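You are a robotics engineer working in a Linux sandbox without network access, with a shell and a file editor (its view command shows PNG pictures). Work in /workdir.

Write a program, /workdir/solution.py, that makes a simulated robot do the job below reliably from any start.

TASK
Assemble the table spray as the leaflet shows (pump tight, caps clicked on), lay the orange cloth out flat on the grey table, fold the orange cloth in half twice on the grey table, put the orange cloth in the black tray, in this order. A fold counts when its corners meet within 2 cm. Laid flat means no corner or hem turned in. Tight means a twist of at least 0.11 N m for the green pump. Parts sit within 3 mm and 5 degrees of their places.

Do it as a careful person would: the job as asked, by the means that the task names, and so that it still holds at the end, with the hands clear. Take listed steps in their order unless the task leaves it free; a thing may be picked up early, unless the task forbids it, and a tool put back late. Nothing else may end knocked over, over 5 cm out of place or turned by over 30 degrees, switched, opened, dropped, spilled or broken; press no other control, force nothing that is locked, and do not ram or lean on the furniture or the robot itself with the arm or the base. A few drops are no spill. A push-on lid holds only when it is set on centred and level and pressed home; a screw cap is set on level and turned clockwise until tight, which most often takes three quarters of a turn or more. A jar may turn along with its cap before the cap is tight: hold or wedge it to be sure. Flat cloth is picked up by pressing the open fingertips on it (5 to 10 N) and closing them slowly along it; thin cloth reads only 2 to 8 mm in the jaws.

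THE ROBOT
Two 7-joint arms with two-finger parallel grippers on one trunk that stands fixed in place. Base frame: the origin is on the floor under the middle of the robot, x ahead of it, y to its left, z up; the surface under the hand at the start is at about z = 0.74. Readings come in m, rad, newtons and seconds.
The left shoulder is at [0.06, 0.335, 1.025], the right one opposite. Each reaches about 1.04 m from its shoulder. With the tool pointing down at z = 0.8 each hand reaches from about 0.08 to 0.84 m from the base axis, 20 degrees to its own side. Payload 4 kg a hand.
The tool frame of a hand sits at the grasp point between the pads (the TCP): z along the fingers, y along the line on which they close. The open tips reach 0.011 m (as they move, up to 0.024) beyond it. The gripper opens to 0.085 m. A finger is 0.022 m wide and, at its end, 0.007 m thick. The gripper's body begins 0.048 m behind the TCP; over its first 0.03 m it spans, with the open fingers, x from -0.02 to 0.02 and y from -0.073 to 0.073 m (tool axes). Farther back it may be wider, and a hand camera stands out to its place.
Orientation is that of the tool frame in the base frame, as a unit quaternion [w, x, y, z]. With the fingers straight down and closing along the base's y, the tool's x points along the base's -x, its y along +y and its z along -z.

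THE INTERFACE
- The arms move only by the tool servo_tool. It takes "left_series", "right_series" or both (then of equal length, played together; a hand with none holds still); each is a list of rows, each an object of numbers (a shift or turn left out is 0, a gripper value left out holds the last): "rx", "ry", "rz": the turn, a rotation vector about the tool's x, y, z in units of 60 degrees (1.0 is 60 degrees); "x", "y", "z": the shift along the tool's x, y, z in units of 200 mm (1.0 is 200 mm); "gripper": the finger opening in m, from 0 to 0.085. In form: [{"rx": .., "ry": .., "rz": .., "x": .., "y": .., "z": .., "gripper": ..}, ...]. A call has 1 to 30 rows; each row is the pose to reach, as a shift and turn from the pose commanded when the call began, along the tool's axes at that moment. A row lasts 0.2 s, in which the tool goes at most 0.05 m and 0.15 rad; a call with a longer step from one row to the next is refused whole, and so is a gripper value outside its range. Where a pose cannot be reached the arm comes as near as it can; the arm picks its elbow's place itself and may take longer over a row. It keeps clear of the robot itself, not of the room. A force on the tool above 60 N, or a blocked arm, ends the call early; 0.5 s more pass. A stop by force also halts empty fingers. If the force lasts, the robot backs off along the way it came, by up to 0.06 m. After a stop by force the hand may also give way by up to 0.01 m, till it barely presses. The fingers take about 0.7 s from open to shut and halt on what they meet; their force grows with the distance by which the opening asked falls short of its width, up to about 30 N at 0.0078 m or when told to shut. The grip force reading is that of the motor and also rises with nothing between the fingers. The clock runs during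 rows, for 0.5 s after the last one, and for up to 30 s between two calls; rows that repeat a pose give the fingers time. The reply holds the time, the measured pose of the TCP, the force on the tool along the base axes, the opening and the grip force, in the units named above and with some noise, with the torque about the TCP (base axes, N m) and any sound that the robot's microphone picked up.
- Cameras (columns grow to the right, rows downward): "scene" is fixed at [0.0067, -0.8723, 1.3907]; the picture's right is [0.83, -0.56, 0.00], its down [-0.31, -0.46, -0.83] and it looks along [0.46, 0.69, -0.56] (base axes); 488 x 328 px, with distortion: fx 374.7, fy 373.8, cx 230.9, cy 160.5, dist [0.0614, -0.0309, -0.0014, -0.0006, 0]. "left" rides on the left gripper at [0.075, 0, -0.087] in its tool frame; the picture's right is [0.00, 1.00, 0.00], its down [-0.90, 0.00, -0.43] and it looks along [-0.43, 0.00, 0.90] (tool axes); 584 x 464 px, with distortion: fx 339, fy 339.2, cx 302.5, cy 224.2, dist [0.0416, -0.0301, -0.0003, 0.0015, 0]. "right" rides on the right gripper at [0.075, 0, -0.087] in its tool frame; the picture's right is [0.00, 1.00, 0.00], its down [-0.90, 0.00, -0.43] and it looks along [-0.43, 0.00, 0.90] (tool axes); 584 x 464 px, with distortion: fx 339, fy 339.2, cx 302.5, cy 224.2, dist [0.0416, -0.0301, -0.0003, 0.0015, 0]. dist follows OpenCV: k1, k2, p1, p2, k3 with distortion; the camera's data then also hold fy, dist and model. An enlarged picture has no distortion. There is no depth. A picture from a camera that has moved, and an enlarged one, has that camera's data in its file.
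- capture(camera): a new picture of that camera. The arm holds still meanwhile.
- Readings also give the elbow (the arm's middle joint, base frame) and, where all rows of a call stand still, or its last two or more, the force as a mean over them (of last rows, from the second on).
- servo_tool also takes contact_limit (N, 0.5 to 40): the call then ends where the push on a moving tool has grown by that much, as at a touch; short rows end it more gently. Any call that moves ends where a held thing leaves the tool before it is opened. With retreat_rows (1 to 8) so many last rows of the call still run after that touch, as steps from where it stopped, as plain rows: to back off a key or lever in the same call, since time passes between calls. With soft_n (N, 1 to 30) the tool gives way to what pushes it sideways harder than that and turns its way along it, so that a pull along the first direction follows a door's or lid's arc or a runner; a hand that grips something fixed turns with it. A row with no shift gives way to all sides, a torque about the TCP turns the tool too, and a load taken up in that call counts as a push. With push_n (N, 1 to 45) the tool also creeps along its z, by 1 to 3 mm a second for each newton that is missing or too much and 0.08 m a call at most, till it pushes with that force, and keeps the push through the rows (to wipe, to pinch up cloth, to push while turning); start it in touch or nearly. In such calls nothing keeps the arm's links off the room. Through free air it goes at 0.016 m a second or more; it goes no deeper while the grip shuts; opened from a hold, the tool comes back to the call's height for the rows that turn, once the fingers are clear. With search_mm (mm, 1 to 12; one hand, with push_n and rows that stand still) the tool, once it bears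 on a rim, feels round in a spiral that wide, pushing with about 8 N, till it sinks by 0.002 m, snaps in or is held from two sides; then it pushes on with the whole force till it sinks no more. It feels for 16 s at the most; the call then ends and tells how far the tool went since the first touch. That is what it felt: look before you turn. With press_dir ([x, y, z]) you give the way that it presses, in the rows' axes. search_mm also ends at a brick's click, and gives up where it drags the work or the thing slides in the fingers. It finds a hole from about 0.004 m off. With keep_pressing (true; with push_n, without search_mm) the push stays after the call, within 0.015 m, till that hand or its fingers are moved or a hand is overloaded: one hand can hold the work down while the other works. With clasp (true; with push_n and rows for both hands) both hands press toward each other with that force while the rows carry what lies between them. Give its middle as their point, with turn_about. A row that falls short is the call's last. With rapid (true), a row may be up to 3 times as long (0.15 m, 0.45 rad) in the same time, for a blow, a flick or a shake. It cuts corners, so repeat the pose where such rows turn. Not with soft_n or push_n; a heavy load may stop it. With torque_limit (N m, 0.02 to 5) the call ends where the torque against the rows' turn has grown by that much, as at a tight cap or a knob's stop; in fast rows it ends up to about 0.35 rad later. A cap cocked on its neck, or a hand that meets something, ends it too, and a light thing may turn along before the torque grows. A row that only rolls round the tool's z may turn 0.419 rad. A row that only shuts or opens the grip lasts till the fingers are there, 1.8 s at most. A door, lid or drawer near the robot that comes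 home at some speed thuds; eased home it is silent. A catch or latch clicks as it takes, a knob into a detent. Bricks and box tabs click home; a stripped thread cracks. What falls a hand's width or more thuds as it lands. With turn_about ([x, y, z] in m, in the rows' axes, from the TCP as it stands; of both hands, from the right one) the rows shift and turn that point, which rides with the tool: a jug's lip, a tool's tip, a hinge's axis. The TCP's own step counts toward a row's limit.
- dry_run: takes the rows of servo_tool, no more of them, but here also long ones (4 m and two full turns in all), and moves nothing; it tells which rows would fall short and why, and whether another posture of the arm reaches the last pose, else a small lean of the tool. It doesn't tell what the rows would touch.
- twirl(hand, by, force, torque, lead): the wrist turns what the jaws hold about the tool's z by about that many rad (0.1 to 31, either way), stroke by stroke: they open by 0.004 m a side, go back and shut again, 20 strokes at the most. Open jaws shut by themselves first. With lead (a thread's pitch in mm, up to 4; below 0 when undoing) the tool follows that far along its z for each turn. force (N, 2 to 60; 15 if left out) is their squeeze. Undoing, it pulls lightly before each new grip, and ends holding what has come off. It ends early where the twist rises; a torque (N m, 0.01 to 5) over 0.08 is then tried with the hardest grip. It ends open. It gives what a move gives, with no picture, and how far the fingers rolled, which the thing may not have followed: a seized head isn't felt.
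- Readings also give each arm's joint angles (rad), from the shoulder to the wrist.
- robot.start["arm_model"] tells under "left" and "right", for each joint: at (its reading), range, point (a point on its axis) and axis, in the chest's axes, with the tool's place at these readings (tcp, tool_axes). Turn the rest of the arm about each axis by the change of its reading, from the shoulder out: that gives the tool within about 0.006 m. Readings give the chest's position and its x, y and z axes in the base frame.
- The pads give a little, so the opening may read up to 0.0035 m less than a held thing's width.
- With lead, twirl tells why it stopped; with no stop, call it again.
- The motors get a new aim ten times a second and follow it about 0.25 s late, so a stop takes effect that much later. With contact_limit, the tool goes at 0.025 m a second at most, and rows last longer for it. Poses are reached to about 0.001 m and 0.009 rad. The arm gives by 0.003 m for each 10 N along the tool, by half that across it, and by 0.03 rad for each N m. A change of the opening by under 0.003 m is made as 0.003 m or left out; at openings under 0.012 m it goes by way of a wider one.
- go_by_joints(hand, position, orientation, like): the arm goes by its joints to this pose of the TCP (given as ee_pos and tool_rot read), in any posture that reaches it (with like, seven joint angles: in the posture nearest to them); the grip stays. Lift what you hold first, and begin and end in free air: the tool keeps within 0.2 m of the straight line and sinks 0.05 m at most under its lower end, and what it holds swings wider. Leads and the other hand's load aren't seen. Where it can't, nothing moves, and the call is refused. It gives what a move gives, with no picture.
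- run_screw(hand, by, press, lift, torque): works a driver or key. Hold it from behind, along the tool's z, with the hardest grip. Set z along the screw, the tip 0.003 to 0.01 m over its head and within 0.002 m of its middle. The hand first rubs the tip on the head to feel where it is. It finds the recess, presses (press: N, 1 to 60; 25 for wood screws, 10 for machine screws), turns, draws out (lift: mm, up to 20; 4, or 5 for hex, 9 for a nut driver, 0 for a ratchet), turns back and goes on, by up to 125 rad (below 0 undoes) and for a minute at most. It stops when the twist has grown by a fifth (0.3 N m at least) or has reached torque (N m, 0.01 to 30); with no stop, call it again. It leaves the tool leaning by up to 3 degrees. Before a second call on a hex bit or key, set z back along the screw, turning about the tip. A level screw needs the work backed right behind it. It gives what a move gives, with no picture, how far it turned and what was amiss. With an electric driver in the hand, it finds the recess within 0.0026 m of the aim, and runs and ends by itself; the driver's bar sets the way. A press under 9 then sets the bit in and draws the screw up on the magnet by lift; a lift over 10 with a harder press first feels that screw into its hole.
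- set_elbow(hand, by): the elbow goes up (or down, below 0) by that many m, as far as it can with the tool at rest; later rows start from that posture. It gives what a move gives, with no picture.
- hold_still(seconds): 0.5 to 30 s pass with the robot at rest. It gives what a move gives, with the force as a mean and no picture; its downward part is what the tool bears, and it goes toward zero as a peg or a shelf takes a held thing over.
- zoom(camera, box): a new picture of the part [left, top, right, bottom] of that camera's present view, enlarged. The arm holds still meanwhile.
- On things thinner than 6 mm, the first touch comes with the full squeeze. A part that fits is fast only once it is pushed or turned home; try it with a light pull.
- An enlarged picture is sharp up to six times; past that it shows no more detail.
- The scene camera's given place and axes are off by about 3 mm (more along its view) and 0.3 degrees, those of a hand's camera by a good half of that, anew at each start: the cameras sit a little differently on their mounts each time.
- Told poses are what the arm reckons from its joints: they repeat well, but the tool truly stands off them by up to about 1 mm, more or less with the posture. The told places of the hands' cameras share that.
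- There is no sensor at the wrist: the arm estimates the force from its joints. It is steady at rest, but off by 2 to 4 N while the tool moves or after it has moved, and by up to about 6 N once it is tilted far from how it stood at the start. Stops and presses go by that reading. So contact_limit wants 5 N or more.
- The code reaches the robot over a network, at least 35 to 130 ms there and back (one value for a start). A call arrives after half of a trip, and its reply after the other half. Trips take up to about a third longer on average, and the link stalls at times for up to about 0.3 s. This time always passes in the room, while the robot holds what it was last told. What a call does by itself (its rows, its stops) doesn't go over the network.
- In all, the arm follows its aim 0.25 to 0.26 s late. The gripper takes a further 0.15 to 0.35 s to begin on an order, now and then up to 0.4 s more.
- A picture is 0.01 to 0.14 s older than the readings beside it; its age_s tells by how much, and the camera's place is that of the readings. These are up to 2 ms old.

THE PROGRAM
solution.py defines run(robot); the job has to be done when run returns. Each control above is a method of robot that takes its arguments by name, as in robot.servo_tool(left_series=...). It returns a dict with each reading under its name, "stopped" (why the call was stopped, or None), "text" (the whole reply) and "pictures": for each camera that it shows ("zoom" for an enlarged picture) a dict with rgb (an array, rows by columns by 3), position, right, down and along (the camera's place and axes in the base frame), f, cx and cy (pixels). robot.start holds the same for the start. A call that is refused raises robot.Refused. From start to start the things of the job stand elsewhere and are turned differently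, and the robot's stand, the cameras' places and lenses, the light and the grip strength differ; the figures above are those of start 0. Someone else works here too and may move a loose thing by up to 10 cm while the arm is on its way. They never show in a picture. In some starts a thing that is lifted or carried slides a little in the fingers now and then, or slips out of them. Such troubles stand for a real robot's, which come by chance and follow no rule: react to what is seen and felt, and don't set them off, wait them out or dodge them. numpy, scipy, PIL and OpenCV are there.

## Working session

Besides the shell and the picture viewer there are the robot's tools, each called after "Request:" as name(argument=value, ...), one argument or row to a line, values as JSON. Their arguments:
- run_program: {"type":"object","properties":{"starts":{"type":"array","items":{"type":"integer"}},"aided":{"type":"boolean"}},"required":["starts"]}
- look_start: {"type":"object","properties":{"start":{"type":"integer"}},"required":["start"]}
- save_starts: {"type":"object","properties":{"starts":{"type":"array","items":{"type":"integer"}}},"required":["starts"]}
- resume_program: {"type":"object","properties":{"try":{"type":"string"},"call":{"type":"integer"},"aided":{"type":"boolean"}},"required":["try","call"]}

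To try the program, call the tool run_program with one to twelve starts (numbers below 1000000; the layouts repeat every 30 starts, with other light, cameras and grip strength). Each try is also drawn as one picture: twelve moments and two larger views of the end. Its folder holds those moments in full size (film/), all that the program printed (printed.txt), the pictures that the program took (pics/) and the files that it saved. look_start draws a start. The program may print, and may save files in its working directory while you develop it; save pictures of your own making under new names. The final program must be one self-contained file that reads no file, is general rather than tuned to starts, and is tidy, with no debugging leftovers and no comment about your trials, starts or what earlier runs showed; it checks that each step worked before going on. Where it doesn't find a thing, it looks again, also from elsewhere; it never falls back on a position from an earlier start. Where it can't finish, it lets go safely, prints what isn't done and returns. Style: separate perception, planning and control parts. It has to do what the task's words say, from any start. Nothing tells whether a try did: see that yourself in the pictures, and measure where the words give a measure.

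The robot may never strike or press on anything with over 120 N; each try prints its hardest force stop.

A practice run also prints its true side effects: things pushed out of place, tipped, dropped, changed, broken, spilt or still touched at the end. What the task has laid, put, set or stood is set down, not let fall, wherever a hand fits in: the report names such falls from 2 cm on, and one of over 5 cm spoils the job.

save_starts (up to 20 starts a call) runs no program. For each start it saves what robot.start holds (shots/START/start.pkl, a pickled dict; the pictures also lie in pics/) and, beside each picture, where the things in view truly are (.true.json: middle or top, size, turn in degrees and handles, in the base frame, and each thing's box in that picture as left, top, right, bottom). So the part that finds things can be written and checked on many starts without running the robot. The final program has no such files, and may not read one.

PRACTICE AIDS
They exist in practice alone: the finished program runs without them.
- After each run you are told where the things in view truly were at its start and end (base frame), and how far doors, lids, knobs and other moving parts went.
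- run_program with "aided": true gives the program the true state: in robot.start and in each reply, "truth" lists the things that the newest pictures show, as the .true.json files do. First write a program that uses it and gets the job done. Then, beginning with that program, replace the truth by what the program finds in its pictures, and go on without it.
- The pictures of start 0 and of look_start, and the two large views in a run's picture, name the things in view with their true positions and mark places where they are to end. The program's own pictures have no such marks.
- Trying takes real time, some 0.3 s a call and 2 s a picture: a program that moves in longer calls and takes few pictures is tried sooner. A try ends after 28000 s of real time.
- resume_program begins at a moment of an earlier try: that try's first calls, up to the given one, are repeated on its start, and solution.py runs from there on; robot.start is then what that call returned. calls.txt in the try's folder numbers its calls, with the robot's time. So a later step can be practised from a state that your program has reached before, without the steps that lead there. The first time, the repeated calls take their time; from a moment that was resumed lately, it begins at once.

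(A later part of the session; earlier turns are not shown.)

```bash
cd /workdir && wc -l src/*.py dev/*.py tools/*.py && cat src/10_base.py src/12_solids.py src/20_view.py
```

```text
   115 src/10_base.py
    45 src/12_solids.py
    79 src/20_view.py
   125 src/22_cloth.py
    93 src/24_room.py
   119 src/26_parts.py
    34 src/28_survey.py
   107 src/30_planning.py
   289 src/32_plan_cloth.py
   107 src/34_plan_spray.py
   146 src/40_control.py
    54 src/41_survey.py
   167 src/42_cloth_work.py
   297 src/43_assembly.py
    10 dev/asm1.py
    42 dev/cloth1.py
    21 dev/cloth2.py
   110 dev/cloth3.py
    26 dev/cloth4.py
    28 dev/cloth5.py
   160 dev/clothlib.py
    16 dev/clothrec.py
    31 dev/common.py
    35 dev/cyc1.py
     5 dev/fold1.py
    15 dev/pinch1.py
    14 dev/rec.py
     1 dev/starts.py
    26 dev/surv1.py
     6 dev/tq.py
    30 dev/tray1.py
    21 tools/c0.py
    12 tools/c1.py
    14 tools/c2.py
    10 tools/check.py
    50 tools/e1.py
     4 tools/ed.py
     1 tools/fake.py
    18 tools/layouts.py
    15 tools/lib.py
     9 tools/pk.py
     6 tools/s1.py
    14 tools/sheet.py
    20 tools/t1.py
    10 tools/t10.py
     8 tools/t11.py
    13 tools/t12.py
    14 tools/t13.py
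    11 tools/t14.py
     9 tools/t15.py
    20 tools/t16.py
    12 tools/t17.py
     6 tools/t2.py
    18 tools/t3.py
    16 tools/t4.py
    15 tools/t5.py
    30 tools/t6.py
    11 tools/t7.py
    11 tools/t8.py
    12 tools/t9.py
   102 tools/xlib.py
  2865 total
import math
from dataclasses import dataclass, field, replace

import cv2
import numpy as np
from scipy import ndimage
from scipy.optimize import least_squares
from scipy.spatial.transform import Rotation

# ======================================================================================
# Geometry (base frame, metres; angles in degrees)
# ======================================================================================

TABLE_Z = 0.74
SIDES = ("left", "right")
SHOULDER = {"left": np.array([0.06, 0.335, 1.025]), "right": np.array([0.06, -0.335, 1.025])}
WRIST_TO_TCP = 0.31
CAMERA_AT = np.array([0.075, 0.0, -0.087])
FINGERS_DOWN = np.diag([-1.0, 1.0, -1.0])
UP = np.array([0.0, 0.0, 1.0])
AHEAD, LEFTWARD = np.eye(2)


class Trouble(Exception):
    """A step did not work and cannot be mended."""


def norm(v):
    return float(np.linalg.norm(v))


def unit(v):
    return np.asarray(v, float) / max(norm(v), 1e-12)


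def heading(angle):
    return np.array([math.cos(math.radians(angle)), math.sin(math.radians(angle))])


def bearing(v):
    return math.degrees(math.atan2(v[1], v[0]))


def left_of(v):
    return np.array([-v[1], v[0]])


def nearest_turn(angle, near):
    """The angle, give or take full turns, that lies closest to near."""
    return near + (angle - near + 180.0) % 360.0 - 180.0


def at(xy, height):
    """The point so high above the table."""
    return np.array([xy[0], xy[1], TABLE_Z + height])


def tip_reach(opening):
    """How far the fingertips stand out beyond the TCP: they swing on links."""
    return math.sqrt(0.05715 ** 2 - (opening / 2 - 0.0052) ** 2) - 0.0322


def lean_matrix(lean):
    return Rotation.from_rotvec(np.radians([lean[1], -lean[0], 0.0])).as_matrix()


@dataclass(frozen=True)
class Pose:
    """A tool pose. At yaw 0 the hand's camera is on the robot's side. The fingers point
    away from straight down by the level vector lean."""
    p: np.ndarray
    yaw: float
    lean: np.ndarray = field(default_factory=lambda: np.zeros(2))

    @classmethod
    def from_reading(cls, position, quaternion):
        w, x, y, z = quaternion
        axes = Rotation.from_quat([x, y, z, w]).as_matrix()
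        lean = unit(axes[:2, 2]) * math.degrees(math.atan2(norm(axes[:2, 2]), -axes[2, 2]))
        return cls(np.array(position, float), bearing(-(lean_matrix(lean).T @ axes)[:, 0]), lean)

    @property
    def axes(self):
        return lean_matrix(self.lean) @ Rotation.from_euler("z", self.yaw, degrees=True).as_matrix() @ FINGERS_DOWN

    @property
    def wrist(self):
        return self.p - WRIST_TO_TCP * self.axes[:, 2]

    def shifted(self, by):
        return replace(self, p=self.p + by)

    def raised(self, by):
        return self.shifted(UP * by)

    def at_z(self, z):
        return self.raised(z - self.p[2])

    def placing(self, local, point):
        """This attitude, moved so that the tool-frame point local lies at point."""
        return replace(self, p=np.asarray(point, float) - self.axes @ local)

    def toward(self, other, share):
        return Pose(self.p + (other.p - self.p) * share, self.yaw + (other.yaw - self.yaw) * share,
                    self.lean + (other.lean - self.lean) * share)


def neutral_yaw(side, pose):
    """The yaw at which the last joint is in the middle of its range."""
    return bearing(pose.wrist - SHOULDER[side]) + 180.0


def wrist_roll(side, pose):
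    return nearest_turn(pose.yaw - neutral_yaw(side, pose), 0.0)

@dataclass(frozen=True)
class Post:
    """An upright cylinder that stands on the table."""
    xy: np.ndarray
    radius: float
    height: float

    def distance(self, points):
        out = np.linalg.norm(points[:, :2] - self.xy, axis=1) - self.radius
        over = points[:, 2] - TABLE_Z - self.height
        return np.where((out > 0) & (over > 0), np.hypot(out, over), np.maximum(out, over))


@dataclass(frozen=True)
class Block:
    """A box that stands on the table; its side toward -angle leans back by slope for each unit of height."""
    xy: np.ndarray
    angle: float
    half: tuple
    height: float
    slope: float = 0.0
    hollow: bool = False

    def distance(self, points):
        along = (points[:, :2] - self.xy) @ heading(self.angle)
        across = (points[:, :2] - self.xy) @ heading(self.angle + 90)
        rise = points[:, 2] - TABLE_Z
        front = (self.slope * rise - along - self.half[0]) / math.hypot(1.0, self.slope)
        gaps = np.array([np.maximum(front, along - self.half[0]), np.abs(across) - self.half[1]])
        level = np.where((gaps > 0).all(axis=0), np.hypot(*gaps), gaps.max(axis=0))
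        return np.maximum(np.maximum(level, -0.003 - level) if self.hollow else level, rise - self.height)


@dataclass(frozen=True)
class Heap:
    """Something low with a convex outline (anticlockwise)."""
    hull: np.ndarray
    height: float

    def distance(self, points):
        outward = np.array([-left_of(unit(edge)) for edge in np.roll(self.hull, -1, axis=0) - self.hull])
        out = ((points[:, None, :2] - self.hull) * outward).sum(axis=2).max(axis=1)
        return np.maximum(out, points[:, 2] - TABLE_Z - self.height)



# ======================================================================================
# Perception: pictures
# ======================================================================================


class View:
    """One picture with its camera; colours are balanced so that the table is a neutral grey of about 1."""

    def __init__(self, picture, grey=None):
        self.origin = np.array(picture["position"], float)
        self.axes = np.array([picture["right"], picture["down"], picture["along"]], float)
        self.matrix = np.array([[picture["f"], 0, picture["cx"]], [0, picture.get("fy", picture["f"]), picture["cy"]],
                                [0, 0, 1.0]])
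        self.lens = np.zeros(5) if picture.get("dist") is None else np.array(picture["dist"], float)
        rgb = np.asarray(picture["rgb"], np.float32)
        self.clear = self._beside_fingers(*rgb.shape[:2])
        self.grey = self._table_grey(rgb) if grey is None else grey
        self.rgb = rgb / self.grey

    def _beside_fingers(self, rows, columns):
        """The pixels that open fingers leave free."""
        x = (np.arange(columns) - self.matrix[0, 2]) / self.matrix[0, 0]
        y = (np.arange(rows) - self.matrix[1, 2])[:, None] / self.matrix[1, 1]
        return (y < 0.12) | ((np.abs(x) < 0.31) & (y < 0.6))

    def _table_grey(self, rgb):
        pixels = cv2.blur(rgb, (5, 5))[::4, ::4][self.clear[::4, ::4]]
        pixels = pixels[np.ptp(pixels, axis=1) < 0.3 * pixels.max(axis=1)]
        level = pixels.mean(axis=1)
        return np.median(pixels[level >= np.median(level)], axis=0).astype(np.float32)

    def project(self, points):
        local = (np.atleast_2d(points) - self.origin) @ self.axes.T
        x, y = (np.clip(local[:, k] / np.maximum(local[:, 2], 1e-3), -1.6, 1.6) for k in (0, 1))
        k1, k2, p1, p2, k3 = self.lens
        square = np.minimum(x * x + y * y, 1.5)
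        swell = 1 + square * (k1 + square * (k2 + square * k3))
        bent = np.c_[x * swell + 2 * p1 * x * y + p2 * (square + 2 * x * x),
                     y * swell + p1 * (square + 2 * y * y) + 2 * p2 * x * y]
        return bent * np.diag(self.matrix)[:2] + self.matrix[:2, 2]

    def rays(self, pixels):
        flat = cv2.undistortPoints(np.array(pixels, float).reshape(-1, 1, 2), self.matrix, self.lens).reshape(-1, 2)
        rays = np.c_[flat, np.ones(len(flat))] @ self.axes
        return rays / np.linalg.norm(rays, axis=1, keepdims=True)

    def on_level(self, pixels, height):
        """Where the pixels' rays meet the level so high above the table."""
        rays = self.rays(pixels)
        return self.origin[:2] + rays[:, :2] * (TABLE_Z + height - self.origin[2]) / np.minimum(rays[:, 2:], -1e-3)

    def sample(self, image, points):
        """The image's values at points (any shape by 3); NaN where they are out of sight."""
        pixels = self.project(points.reshape(-1, 3))[:, ::-1].T
        seen = ndimage.map_coordinates(self.clear.astype(np.uint8), pixels, order=0) > 0
        values = ndimage.map_coordinates(image.astype(np.float32), pixels, order=1, mode="nearest")
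        return np.where(seen, values, np.nan).reshape(points.shape[:-1])

    def box_round(self, points, margin=6):
        pixels = self.project(points)
        low, high = pixels.min(axis=0) - margin, pixels.max(axis=0) + margin
        size = np.array(self.rgb.shape[1::-1]) - 1
        return [int(value) for value in (*np.clip(low, 0, size - 20), *np.clip(high, 20, size))]

    def colours(self, blur=1.0):
        """Masks of the colours that the job's things have."""
        red, green, blue = np.moveaxis(cv2.GaussianBlur(self.rgb, (0, 0), blur), 2, 0) + 0.01
        masks = {"orange": (blue < 0.42 * red) & (green < 0.70 * red) & (red > 0.15),
                 "yellow": (blue < 0.5 * green) & (green > 0.76 * red) & (green < 1.1 * red) & (red > 0.3),
                 "green": (red < 0.68 * green) & (blue < 0.85 * green) & (green > 0.15),
                 "blue": (red < 0.62 * blue) & (green < 0.8 * blue) & (blue > 0.25)}
        return {name: mask & self.clear for name, mask in masks.items()}


def on_table(xy, height=0.0):
    """Points (any shape by 2) lifted to a level."""
    xy = np.asarray(xy, float)
    return np.concatenate([xy, np.full((*xy.shape[:-1], 1), TABLE_Z + height)], axis=-1)
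```

```bash
cd /workdir && cat src/22_cloth.py src/24_room.py
```

```text
# ======================================================================================
# Perception: the cloth
# ======================================================================================

CLOTH_SIDE = 0.295
STEP = 0.002                                      # between the points of an outline


@dataclass(frozen=True)
class Cloth:
    """The cloth from above: its outline (anticlockwise), where that is hem, and hems that lie inside it."""
    outline: np.ndarray
    hem: np.ndarray
    seams: np.ndarray
    whole: bool

    @property
    def area(self):
        return cv2.contourArea(self.outline.astype(np.float32))

    @property
    def centre(self):
        return (self.outline.min(axis=0) + self.outline.max(axis=0)) / 2

    def as_heap(self):
        hull = cv2.approxPolyDP(cv2.convexHull(self.outline.astype(np.float32)), 0.004, True)
        return Heap(hull[:, 0].astype(float), 0.05)

    def point(self, index):
        return self.outline[index % len(self.outline)]

    def stretch(self, index, start, end):
        """Indices of the outline from start to end (m) onward from index."""
        return (index + np.arange(round(start / STEP), round(end / STEP) + 1)) % len(self.outline)

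    def depth(self, xy):
        """How far a point lies inside the outline."""
        return cv2.pointPolygonTest(self.outline.astype(np.float32), (float(xy[0]), float(xy[1])), True)

    def bends(self, span=0.02):
        """The outline's turn at each point, in degrees; convex is positive."""
        shift = round(span / STEP)
        before, after = self.outline - np.roll(self.outline, shift, 0), np.roll(self.outline, -shift, 0) - self.outline
        return np.degrees(np.arctan2(before[:, 0] * after[:, 1] - before[:, 1] * after[:, 0], (before * after).sum(1)))

    def true_corners(self):
        """Indices of the roughly square tips that have a hem on both sides."""
        bends = self.bends()
        tips = np.flatnonzero((bends == ndimage.maximum_filter1d(bends, 21, mode="wrap")) & (bends > 50) & (bends < 128))
        return [int(tip) for tip in tips if self.hem[self.stretch(tip, -0.022, 0.022)].mean() > 0.62]

    def quadrangle(self):
        """The four corners where the sides' lines meet, and how far the outline stays short of each."""
        box = cv2.boxPoints(cv2.minAreaRect(self.outline.astype(np.float32) * 1000)) / 1000
        tips = sorted(int(np.argmin(np.linalg.norm(self.outline - corner, axis=1))) for corner in box)
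        corners = []
        for tip in tips:
            (p, a), (q, b) = (line_through(self.outline[self.stretch(tip, *part)])
                              for part in ((-0.07, -0.02), (0.02, 0.07)))
            across = a @ left_of(b)
            corners.append(p + a * ((q - p) @ left_of(b)) / across if abs(across) > 0.3 else self.point(tip))
        return np.array(corners), np.array([max(0.0, -self.depth(corner)) for corner in corners])


def lies_flat(cloth):
    corners, gaps = cloth.quadrangle()
    sides = side_lengths(corners)
    return bool(cloth.whole and sides.min() > 0.285 and sides.max() < 0.307 and gaps.max() < 0.0065
                and cloth.area > 0.082 and cloth.hem.mean() > 0.94)


def side_toward(corners, way):
    """The middle of the quadrangle's side that faces that way, its outward normal, and the depth behind it."""
    ends = np.roll(corners, -1, axis=0)
    normals = np.array([-left_of(unit(edge)) for edge in ends - corners])
    side = int(np.argmax(normals @ way))
    middles = (corners + ends) / 2
    return middles[side], normals[side], float((middles[side] - middles[side - 2]) @ normals[side])


def line_through(points):
    middle = points.mean(axis=0)
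    return middle, np.linalg.svd(points - middle, full_matrices=False)[2][0]


def side_lengths(corners):
    return np.linalg.norm(corners - np.roll(corners, -1, axis=0), axis=1)


def resampled(loop):
    """A closed line as points STEP apart, anticlockwise."""
    if cv2.contourArea(loop.astype(np.float32), oriented=True) < 0:
        loop = loop[::-1]
    loop = ndimage.gaussian_filter1d(np.asarray(loop, float), 1.2, axis=0, mode="wrap")
    loop = np.vstack([loop, loop[:1]])
    run = np.r_[0, np.cumsum(np.linalg.norm(np.diff(loop, axis=0), axis=1))]
    marks = np.arange(0, run[-1] - STEP / 2, STEP)
    return np.c_[np.interp(marks, run, loop[:, 0]), np.interp(marks, run, loop[:, 1])]


def find_cloth(view, height=0.004):
    """The largest orange patch, or None. The hem is yellower than the rest."""
    patches, _ = cv2.findContours(view.colours()["orange"].astype(np.uint8), cv2.RETR_EXTERNAL, cv2.CHAIN_APPROX_NONE)
    if not patches:
        return None
    patch = max(patches, key=cv2.contourArea)
    outline = view.on_level(patch[:, 0], height)
    if len(patch) < 40 or not 0.003 < cv2.contourArea(outline.astype(np.float32)) < 0.3:
        return None
    outline = resampled(outline)
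    inside = cv2.drawContours(np.zeros(view.clear.shape, np.uint8), [patch], -1, 1, -1)
    hidden = cv2.dilate(np.pad(~view.clear, 1, constant_values=True).astype(np.uint8), np.ones((5, 5)))[1:-1, 1:-1]

    pixel = (view.origin[2] - TABLE_Z) / view.matrix[0, 0]
    smooth = cv2.GaussianBlur(view.rgb, (0, 0), 0.0008 / pixel)
    tint = smooth[..., 1] / np.maximum(smooth[..., 0], 0.02)
    tint /= np.median(tint[inside > 0])
    along = np.roll(outline, -3, 0) - np.roll(outline, 3, 0)
    inward = np.c_[-along[:, 1], along[:, 0]] / np.maximum(np.linalg.norm(along, axis=1, keepdims=True), 1e-9)
    band = np.mean([view.sample(tint, on_table(outline + inward * depth, height)) for depth in (0.003, 0.0045)], axis=0)
    hem = ndimage.uniform_filter1d(np.nan_to_num(band), 3, mode="wrap") > 1.11
    rows, columns = np.nonzero((tint > 1.14) & (cv2.distanceTransform(inside, cv2.DIST_L2, 3) * pixel > 0.013))
    seams = view.on_level(np.c_[columns, rows], height) if len(rows) else np.zeros((0, 2))
    return Cloth(outline, hem, np.unique(np.round(seams / STEP), axis=0) * STEP, not (hidden & inside).any())
# ======================================================================================
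# Perception: the table's edge, the tray and the leaflet
# ======================================================================================

TRAY_HALF, TRAY_HEIGHT, TRAY_FLOOR = 0.11, 0.03, 0.004
LEAFLET_HALF, LEAFLET_HEIGHT = (0.0965, 0.21), 0.265
CLEAR_TRAY = 0.5                                  # the least score that shows the tray


def grid(low, high, step):
    return np.stack(np.meshgrid(*(np.arange(a, b, step) for a, b in zip(low, high)), indexing="ij"), axis=-1)


def mean_seen(values, axis=0):
    """The mean of what is not NaN; zero where all is."""
    return np.nansum(values, axis=axis) / np.maximum(np.isfinite(values).sum(axis=axis), 1)


def find_edge(views, inward, start, end):
    """Where the table begins on the way from start to end along inward: the last long step from dark up to grey."""
    runs = grid((start, -0.75), (end, 0.75), 0.002)[:, ::3]
    places, steps = on_table(runs[..., :1] * inward + runs[..., 1:] * left_of(inward)), []
    for view in views:
        light = view.sample(view.rgb.max(axis=2), places)
        steps.append(np.clip(np.log((light[4:] + 0.03) / (light[:-4] + 0.03)), -0.3, 0.3) * (light[4:] > 0.45))
    steps = np.concatenate(steps, axis=1)
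    strength = mean_seen(steps, axis=1) * (np.isfinite(steps).sum(axis=1) > 50)
    return float(runs[np.flatnonzero(strength > 0.7 * strength.max())[-1], 0, 0]) if strength.max() > 0.12 else None


def tray_contrast(view, shade, places, angle):
    """How much darker than just outside it is just inside the rim of a tray at each of the places."""
    along = np.linspace(-0.09, 0.09, 13)[:, None]
    sides = [[heading(angle + turn) * (TRAY_HALF + out) + heading(angle + turn + 90) * along
              for turn in (0, 90, 180, 270)] for out in (0.005, -0.005)]
    outer, inner = view.sample(shade, on_table(np.array(sides)[..., None, :] + places, TRAY_HEIGHT))
    return np.sqrt(np.clip(np.nan_to_num(outer - inner, nan=0.1).mean(axis=1), 0.0, 0.8)).mean(axis=0)


def find_tray(view):
    """(how clearly it shows, the tray): a square with a dark rim."""
    shade = np.log(view.rgb.max(axis=2) + 0.05)
    pixel = (view.origin[2] - TABLE_Z) / view.matrix[0, 0]
    middle, angle = view.origin[:2], 45.0
    for reach, step, swing, turn in ((0.3, 0.012, 45, 7.5), (0.016, 0.003, 8, 2), (0.003, 0.0007, 2, 0.5)):
        smooth = cv2.GaussianBlur(shade, (0, 0), max(0.6 * step, 0.002) / pixel)
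        places = grid(middle - reach, middle + reach, step).reshape(-1, 2)
        angles = angle + np.arange(-swing, swing, turn)
        scores = np.array([tray_contrast(view, smooth, places, angle) for angle in angles])
        row, column = np.unravel_index(np.argmax(scores), scores.shape)
        middle, angle = places[column], float(angles[row])
    return float(scores.max()), Block(middle, angle, (TRAY_HALF, TRAY_HALF), TRAY_HEIGHT)


def stereo_points(first, second):
    """The places in space of the details that both views show."""
    sift, details = cv2.SIFT_create(contrastThreshold=0.015), []
    for view in (first, second):
        image = cv2.resize(np.clip(view.rgb.mean(axis=2) * 170, 0, 255).astype(np.uint8), None, fx=2, fy=2)
        keys, marks = sift.detectAndCompute(image, cv2.resize(view.clear.astype(np.uint8), None, fx=2, fy=2))
        if len(keys) < 2:
            return np.zeros((0, 3))
        details.append((view.rays([np.array(key.pt) / 2 - 0.25 for key in keys]), marks))
    pairs = [(a.queryIdx, a.trainIdx) for a, b in cv2.BFMatcher().knnMatch(details[0][1], details[1][1], k=2)
             if a.distance < 0.8 * b.distance]
    a, b = (rays[[pair[k] for pair in pairs]] for k, (rays, _) in enumerate(details))
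    base, normal = second.origin - first.origin, np.cross(a, b)
    square = np.maximum((normal ** 2).sum(axis=1), 1e-9)
    points = first.origin + a * ((np.cross(base, b) * normal).sum(axis=1) / square)[:, None]
    return points[np.abs(normal @ base) / np.sqrt(square) < 0.002]


def find_leaflet(points):
    """The leaflet, from the details that lie in one steep plane above the table; None if there is no such plane."""
    points = points[(points[:, 2] > TABLE_Z + 0.015) & (points[:, 2] < TABLE_Z + 0.3)
                    & (points[:, 0] > 0.4) & (points[:, 0] < 1.1)]
    if len(points) < 25:
        return None
    terms = np.c_[np.ones(len(points)), points[:, 1], points[:, 2] - TABLE_Z]
    trios = np.random.default_rng(0).integers(len(points), size=(400, 3))
    planes = np.einsum("nij,nj->ni", np.linalg.pinv(terms[trios]), points[trios, 0])
    fits = (np.abs(planes @ terms.T - points[:, 0]) < 0.005) & (np.abs(planes[:, 1:]) < 1.0).all(axis=1, keepdims=True)
    face = fits[np.argmax(fits.sum(axis=1))]
    if face.sum() < 25:
        return None
    foot, skew, slope = np.linalg.lstsq(terms[face], points[face, 0], rcond=None)[0]
    back = unit([1.0, -skew])
    across = np.sort(points[face, :2] @ left_of(back))
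    middle = (across[1] + across[-2]) / 2
    unsure = max(0.0, LEAFLET_HALF[1] - (across[-2] - middle) - 0.01)
    return Block(back * (foot * back[0] + LEAFLET_HALF[0]) + left_of(back) * middle, bearing(back),
                 (LEAFLET_HALF[0], LEAFLET_HALF[1] + unsure), LEAFLET_HEIGHT, slope * back[0])
```

```bash
cd /workdir && cat src/26_parts.py src/28_survey.py src/30_planning.py src/41_survey.py
```

```text
# ======================================================================================
# Perception: the parts of the spray
# ======================================================================================


@dataclass(frozen=True)
class Part:
    """A round part. From above it shows a disc, its mark; the other heights are counted from its own underside."""
    name: str
    colour: str
    radius: float
    height: float
    mark_radius: float
    mark_height: float
    grip: float                                   # of the TCP that takes it
    seat: float = 0.0                             # its underside over the table, once it is fitted
    stands: float = 0.0                           # and before that
    rim: float = 0.0                              # where its coloured side begins


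BOTTLE = Part("bottle", "hole", 0.021, 0.127, 0.008, 0.127, grip=0.1)
RING = Part("yellow ring", "yellow", 0.016, 0.009, 0.016, 0.009, grip=0.0255, seat=0.103)
PUMP = Part("green pump", "green", 0.0145, 0.118, 0.0145, 0.098, grip=0.1085, seat=0.03, stands=0.01, rim=0.082)
BUTTON = Part("spray button", "white", 0.008, 0.017, 0.008, 0.017, grip=0.029, seat=0.141)
COVER = Part("blue cover", "blue", 0.0145, 0.033, 0.0145, 0.033, grip=0.033, seat=0.132)
PARTS = (BOTTLE, RING, PUMP, BUTTON, COVER)
CLEAR_MARK, FAINT_MARK = 0.13, 0.08               # the least scores that show a part: anywhere, and where it is expected


def likeness(view, colour, most=0.5):
    """An image that is high where the picture has that colour."""
    red, green, blue = np.moveaxis(cv2.GaussianBlur(view.rgb, (0, 0), 0.7), 2, 0) + 0.06
    if colour == "white":
        return np.log(np.minimum(np.minimum(red, green), blue))
    if colour == "hole":
        return -np.log(np.minimum(red, green))
    lead = {"yellow": np.minimum(np.log(green / blue), 2 * np.log(1.45 * green / red)),
            "green": np.log(green / np.maximum(red, blue)) * 1.5,
            "blue": np.log(blue / np.maximum(red, green)) * 1.5}[colour]
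    return np.clip(lead, 0.0, most)


def hidden_by(solid, view, places, height):
    """Whether the solid stands between the camera and the places at that height."""
    points = on_table(places.reshape(-1, 2), height)
    shares = (np.linspace(height, max(solid.height, height), 7) - height) / (view.origin[2] - TABLE_Z - height)
    gaps = [solid.distance(points + (view.origin - points) * share) for share in shares]
    return (np.min(gaps, axis=0) < 0.004).reshape(places.shape[:-1])


def mark_scores(view, part, places, step, height):
    """For each place of a grid: how far the part's mark there would stand out on its three weakest sides."""
    image = view.sample(likeness(view, part.colour), on_table(places, height))
    unseen, image = np.isnan(image), np.nan_to_num(image)
    size = round(0.026 / step)
    x, y = np.mgrid[-size:size + 1, -size:size + 1] * step
    out, octant = np.hypot(x, y) - part.mark_radius, (np.degrees(np.arctan2(y, x)) + 22.5) % 360 // 45

    def mean_over(cells):
        return cv2.filter2D(image, -1, cells / cells.sum())

    body = (out < -0.0007) & (out > (-0.0045 if part is RING else -0.008))
    around = (out > 0.0012) & (out < (0.009 if part is BOTTLE else 0.006))
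    inside = mean_over(body)
    sides = np.sort([inside - mean_over(around & (octant == k)) for k in range(8)], axis=0)
    scores = np.minimum(sides[2:5].mean(axis=0), 0.6)
    if part is BOTTLE:
        scores = np.minimum(scores, 0.35 - mean_over(around))
    if part is BUTTON:
        scores = np.minimum(scores, inside + 0.25)
    return np.where(ndimage.maximum_filter(unseen, round(2 * part.mark_radius / step) + 3), np.nan, scores)


def find_part(views, part, low, high, solids=(), height=None, step=0.0015):
    """(how clearly it shows, its place): the best place within a box, as all the views that see it judge it."""
    height = part.stands + part.mark_height if height is None else height
    places, scores = grid(np.array(low) - 0.03, np.array(high) + 0.03, step), []
    for view in views:
        score = ndimage.maximum_filter(np.nan_to_num(mark_scores(view, part, places, step, height), nan=-9.0), 3)
        for solid in solids:
            coarse = hidden_by(solid, view, places[::4, ::4], height)
            score[np.kron(coarse, np.ones((4, 4), bool))[:score.shape[0], :score.shape[1]]] = -9.0
        scores.append(np.where(score > -9.0, score, np.nan))
    total = np.nansum(scores, axis=0) / (np.isfinite(scores).sum(axis=0) + 0.7)
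    for solid in solids:
        total[solid.distance(on_table(places.reshape(-1, 2), -0.02)).reshape(total.shape) < 0.0] = 0.0
    index = np.unravel_index(np.argmax(ndimage.gaussian_filter(total, 0.8)), total.shape)
    return float(total[index]), places[index]


def centre_mark(view, part, xy, height):
    """The middle of the part's mark near xy, from a circle of its size fitted to its edge; None if there is none."""
    pixel = (view.origin[2] - TABLE_Z - height) / view.matrix[0, 0]
    image = likeness(view, part.colour, most=1.0)
    image = cv2.GaussianBlur(-np.exp(-image) if part is BOTTLE else image, (0, 0), 0.0003 / pixel)
    spokes = np.array([heading(angle) for angle in range(0, 360, 5)])
    for span in (0.003, 0.0015, 0.0012):
        radii = part.mark_radius + np.arange(-span, span, 0.0001)
        values = view.sample(image, on_table(xy + spokes[:, None] * radii[:, None], height))
        falls = np.nan_to_num(values[:, :-4] - values[:, 4:])
        edge = xy + spokes * radii[np.argmax(falls, axis=1) + 2, None]
        clear = falls.max(axis=1) > max(0.015, 0.2 * np.percentile(falls.max(axis=1), 75))
        if clear.mean() < 0.6:
            return None
        fit = least_squares(lambda circle: np.linalg.norm(edge[clear] - circle[:2], axis=1) - circle[2],
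                            [*xy, part.mark_radius], loss="cauchy", f_scale=0.0002, x_scale=0.001)
        xy = fit.x[:2]
    round_share = np.count_nonzero(np.abs(fit.fun) < 0.0004) / len(spokes)
    return xy if round_share > 0.78 and abs(fit.x[2] - part.mark_radius) < 0.0009 else None


def gap_below(view, part, xy):
    """How far the part stands above its seat on the bottle at xy, seen from the side; None if it is not there."""
    gaps = np.arange(-0.008, 0.03, 0.0002)
    front = [xy + heading(bearing(view.origin[:2] - xy) + angle) * part.radius for angle in range(-30, 31, 10)]
    points = on_table(front, part.seat + part.rim)[:, None] + gaps[:, None] * UP
    coloured = mean_seen(view.sample(likeness(view, part.colour), points)) > 0.2
    band = np.flatnonzero(ndimage.binary_opening(coloured, np.ones(8)))
    return float(gaps[band[0]]) if len(band) else None

@dataclass
class Room:
    """Where things were last seen."""
    edge: float                                   # x of the table's near edge
    left_end: float                               # y up to which the table is seen to go
    leaflet: Block
    tray: Block = None
    cloth: Cloth = None
    stand: np.ndarray = None
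    places: dict = field(default_factory=dict)    # of the bottle and of the parts that are still loose
    bottle_height: float = BOTTLE.height

    def fixtures(self):
        return [self.leaflet, self.tray, Post(self.stand, 0.041, 0.092)]

    def solids(self, without=()):
        """What the hands have to keep off."""
        heights = {part: part.stands + part.height for part in PARTS} | {BOTTLE: self.bottle_height}
        posts = [Post(xy, part.radius, heights[part]) for part, xy in self.places.items() if part not in without]
        return self.fixtures()[:2 if PUMP in without else 3] + posts

    def obstacles(self, without=()):
        return self.solids(without) + [self.cloth.as_heap()]

    def loose(self):
        return [xy for part, xy in self.places.items() if part is not BOTTLE]

    def note(self, part, xy):
        self.places[part] = xy
        if part is PUMP and norm(xy - (xy if self.stand is None else self.stand)) < 0.12:
            self.stand = xy


# ======================================================================================
# Planning: reach and clearance
# ======================================================================================

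UPPER_ARM, FOREARM = 0.4208, 0.3143
TRAVEL_Z = 1.02
AMPLE = 0.03                                      # more clearance than this is worth no more

HAND_BALLS = np.array([
    [0, 0, -0.07, 0.024], [0, 0.022, -0.08, 0.022], [0, -0.022, -0.08, 0.022],
    [0, 0.055, -0.072, 0.018], [0, -0.055, -0.072, 0.018],
    [0, 0, -0.125, 0.041], [0, 0, -0.165, 0.041], [0, 0, -0.21, 0.043], [0, 0, -0.26, 0.05], [0, 0, -0.31, 0.065],
    [0.08, 0, -0.098, 0.021], [0.052, 0, -0.115, 0.012], [0.056, 0.022, -0.152, 0.024], [0.056, -0.022, -0.152, 0.024],
    [-0.039, 0, -0.095, 0.024], [-0.039, 0, -0.108, 0.022]])


def finger_balls(opening):
    """Spheres (x, y, z, radius) in the tool frame round both fingers."""
    tip, half = tip_reach(opening), opening / 2
    one = [[x, half + 0.004, tip - back, 0.0065] for x in (-0.006, 0.006) for back in (0.006, 0.018, 0.03)]
    one += [[0, half + 0.016, tip - 0.052, 0.017], [0, half / 2 + 0.037, tip - 0.07, 0.017]]
    return np.array(one + [[x, -y, z, radius] for x, y, z, radius in one])


def hand_balls(pose, opening):
    balls = np.vstack([HAND_BALLS, finger_balls(opening)])
    return pose.p + balls[:, :3] @ pose.axes.T, balls[:, 3]


def elbow_place(side, pose):
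    """About where the arm puts its elbow: up, and a little to the outside."""
    line = pose.wrist - SHOULDER[side]
    length = min(max(norm(line), 0.2), UPPER_ARM + FOREARM)
    along = (UPPER_ARM ** 2 - FOREARM ** 2 + length ** 2) / (2 * length)
    way, outward = unit(line), np.array([-0.2, math.copysign(0.25, SHOULDER[side][1]), 1.0])
    return SHOULDER[side] + way * along + unit(outward - way * (outward @ way)) * math.sqrt(
        max(UPPER_ARM ** 2 - along ** 2, 0.0))


def reach_margin(side, pose):
    """How far (m; angles scaled to suit) the pose lies inside what the arm can do."""
    line = pose.wrist - SHOULDER[side]
    bend = math.degrees(math.acos(np.clip(unit(pose.wrist - elbow_place(side, pose)) @ pose.axes[:, 2], -1, 1)))
    centres, radii = hand_balls(pose, 0.04)
    columns = min(float((Post(shoulder[:2], 0.07, 0.36).distance(centres) - radii).min()) for shoulder in SHOULDER.values())
    return min(0.725 - norm(line), norm(line) - 0.255, norm(line[:2]) - 0.12, (113 - bend) * 0.003,
               (162 - abs(wrist_roll(side, pose))) * 0.002, columns - 0.01)


def clearance(pose, opening, solids):
    centres, radii = hand_balls(pose, opening)
    body = len(HAND_BALLS)
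    gaps = [(centres[:body, 2] - radii[:body]).min() - TABLE_Z]
    return float(min(gaps + [(solid.distance(centres) - radii).min() for solid in solids]))


def arm_balls(side, pose, opening):
    centres, radii = hand_balls(pose, opening)
    links = np.vstack([np.linspace(pose.wrist, elbow_place(side, pose), 7),
                       np.linspace(elbow_place(side, pose), SHOULDER[side], 8)])
    return np.vstack([centres, links]), np.r_[radii, np.full(len(links), 0.06)]


def arm_gap(poses, opening):
    """The least distance between the two arms."""
    (a, ra), (b, rb) = (arm_balls(side, poses[side], opening) for side in SIDES)
    return float((np.linalg.norm(a[:, None] - b[None], axis=2) - ra[:, None] - rb[None]).min())


def fitness(side, poses, opening, solids):
    """The tightest margin of one hand over the poses; below zero they will not do."""
    return min([AMPLE] + [min(reach_margin(side, pose), clearance(pose, opening, solids) - 0.005) for pose in poses])


def pair_gap(routes, opening):
    return min([AMPLE] + [arm_gap(dict(zip(SIDES, poses)), opening) - 0.015
                          for poses in zip(routes["left"], routes["right"])])


def best(options):
    """Of (score, plan) pairs, the one with the highest score."""
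    return max(options, key=lambda option: option[0], default=(-math.inf, None))


def overhead(side, pose):
    """The pose raised to the height for travel, or as near to that as the arm reaches."""
    line = pose.wrist - SHOULDER[side]
    headroom = math.sqrt(max(0.72 ** 2 - line[:2] @ line[:2], 0.0)) - line[2]
    return pose.raised(max(0.0, min(TRAVEL_Z - pose.p[2], headroom)))


def parked(side):
    """Where an idle hand waits, out of the other's way and out of its pictures."""
    return Pose(np.array([0.33, math.copysign(0.5, SHOULDER[side][1]), 1.04]), 180.0)


def plan_view(xy, height, solids, sides=SIDES):
    """A hand and a pose whose camera looks straight down on xy, from as near that height as it can."""
    def rate(side, lower, back, yaw):
        lean = -heading(yaw) * 15 + AHEAD * math.degrees(back / (height - lower))
        pose = Pose(np.zeros(3), yaw, lean).placing(CAMERA_AT, at(xy - AHEAD * back, height - lower))
        margin = min(fitness(side, [pose], 0.085, solids), 0.01)
        nearer = -abs(xy[1] - SHOULDER[side][1])
        return 30 * margin - lower - 1.5 * back - 2e-4 * abs(yaw - 180) + 0.01 * nearer, (side, pose)

    return best(rate(side, lower, back, yaw) for side in sides for lower in (0.0, 0.03, 0.06, 0.1)
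                for back in (0.0, 0.04, 0.09) for yaw in (180.0, 90.0, 270.0))[1]
VIEW_SHIFTS = ((0.0, 0.0), (-0.06, 0.05), (0.04, 0.1))


def mirrored(pose):
    """The left hand's pose, and its like for the right hand."""
    return {"left": [pose], "right": [replace(pose, p=pose.p * [1, -1, 1])]}


def look_ahead(arms):
    """Finds the leaflet in pairs of pictures taken a little apart."""
    for x, z, lean in ((0.42, 1.08, 30.0), (0.46, 1.12, 20.0), (0.36, 1.05, 40.0)):
        views = []
        for y in (0.12, 0.24):
            arms.move_all(mirrored(Pose(np.array([x, y, z]), 0.0, AHEAD * lean)))
            views.append([arms.capture(side) for side in SIDES])
        leaflet = find_leaflet(np.vstack([stereo_points(*pair) for pair in zip(*views)]))
        if leaflet is not None:
            return leaflet
    raise Trouble("the leaflet is nowhere to be seen")


def look_down(arms, sides, shift=(0.0, 0.0)):
    """Pictures of each hand's half of the table."""
    views = {side: [] for side in sides}
    for spot in ((0.58, 0.36), (0.40, 0.38), (0.48, 0.16)):
        routes = mirrored(Pose(np.zeros(3), 180.0, AHEAD * 20).placing(CAMERA_AT, at(np.add(spot, shift), 0.44)))
        arms.go({side: routes[side][0] for side in sides})
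        for side in sides:
            views[side].append(arms.capture(side))
    return views


def note_part(room, views, part, mark=None, height=None, ruled_out=()):
    """Notes where the part, or the mark on top of it, shows most clearly; tells whether that is clear enough."""
    solids = [room.leaflet] + [Post(xy, 0.02, 0.0) for xy in ruled_out]
    clearness, xy = find_part(views, mark or part, (room.edge, -0.12), (0.8, 0.62), solids, height)
    if clearness > CLEAR_MARK:
        room.note(part, xy)
    return clearness > CLEAR_MARK


def survey(arms):
    leaflet = look_ahead(arms)
    for shift in VIEW_SHIFTS:
        views = look_down(arms, SIDES, shift)
        every = views["left"] + views["right"]
        room = Room(find_edge(every, AHEAD, 0.1, 0.5), -(find_edge(every, -LEFTWARD, -0.75, -0.4) or -0.65), leaflet)
        clearness, room.tray = best(find_tray(view) for view in views["right"])
        room.cloth = best((cloth.whole + cloth.area, cloth) for cloth in map(find_cloth, every) if cloth is not None)[1]
        if room.edge and room.cloth and clearness > CLEAR_TRAY and all(note_part(room, views["left"], part) for part in PARTS):
            return room
    raise Trouble("not all of the job's things are to be seen")
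```

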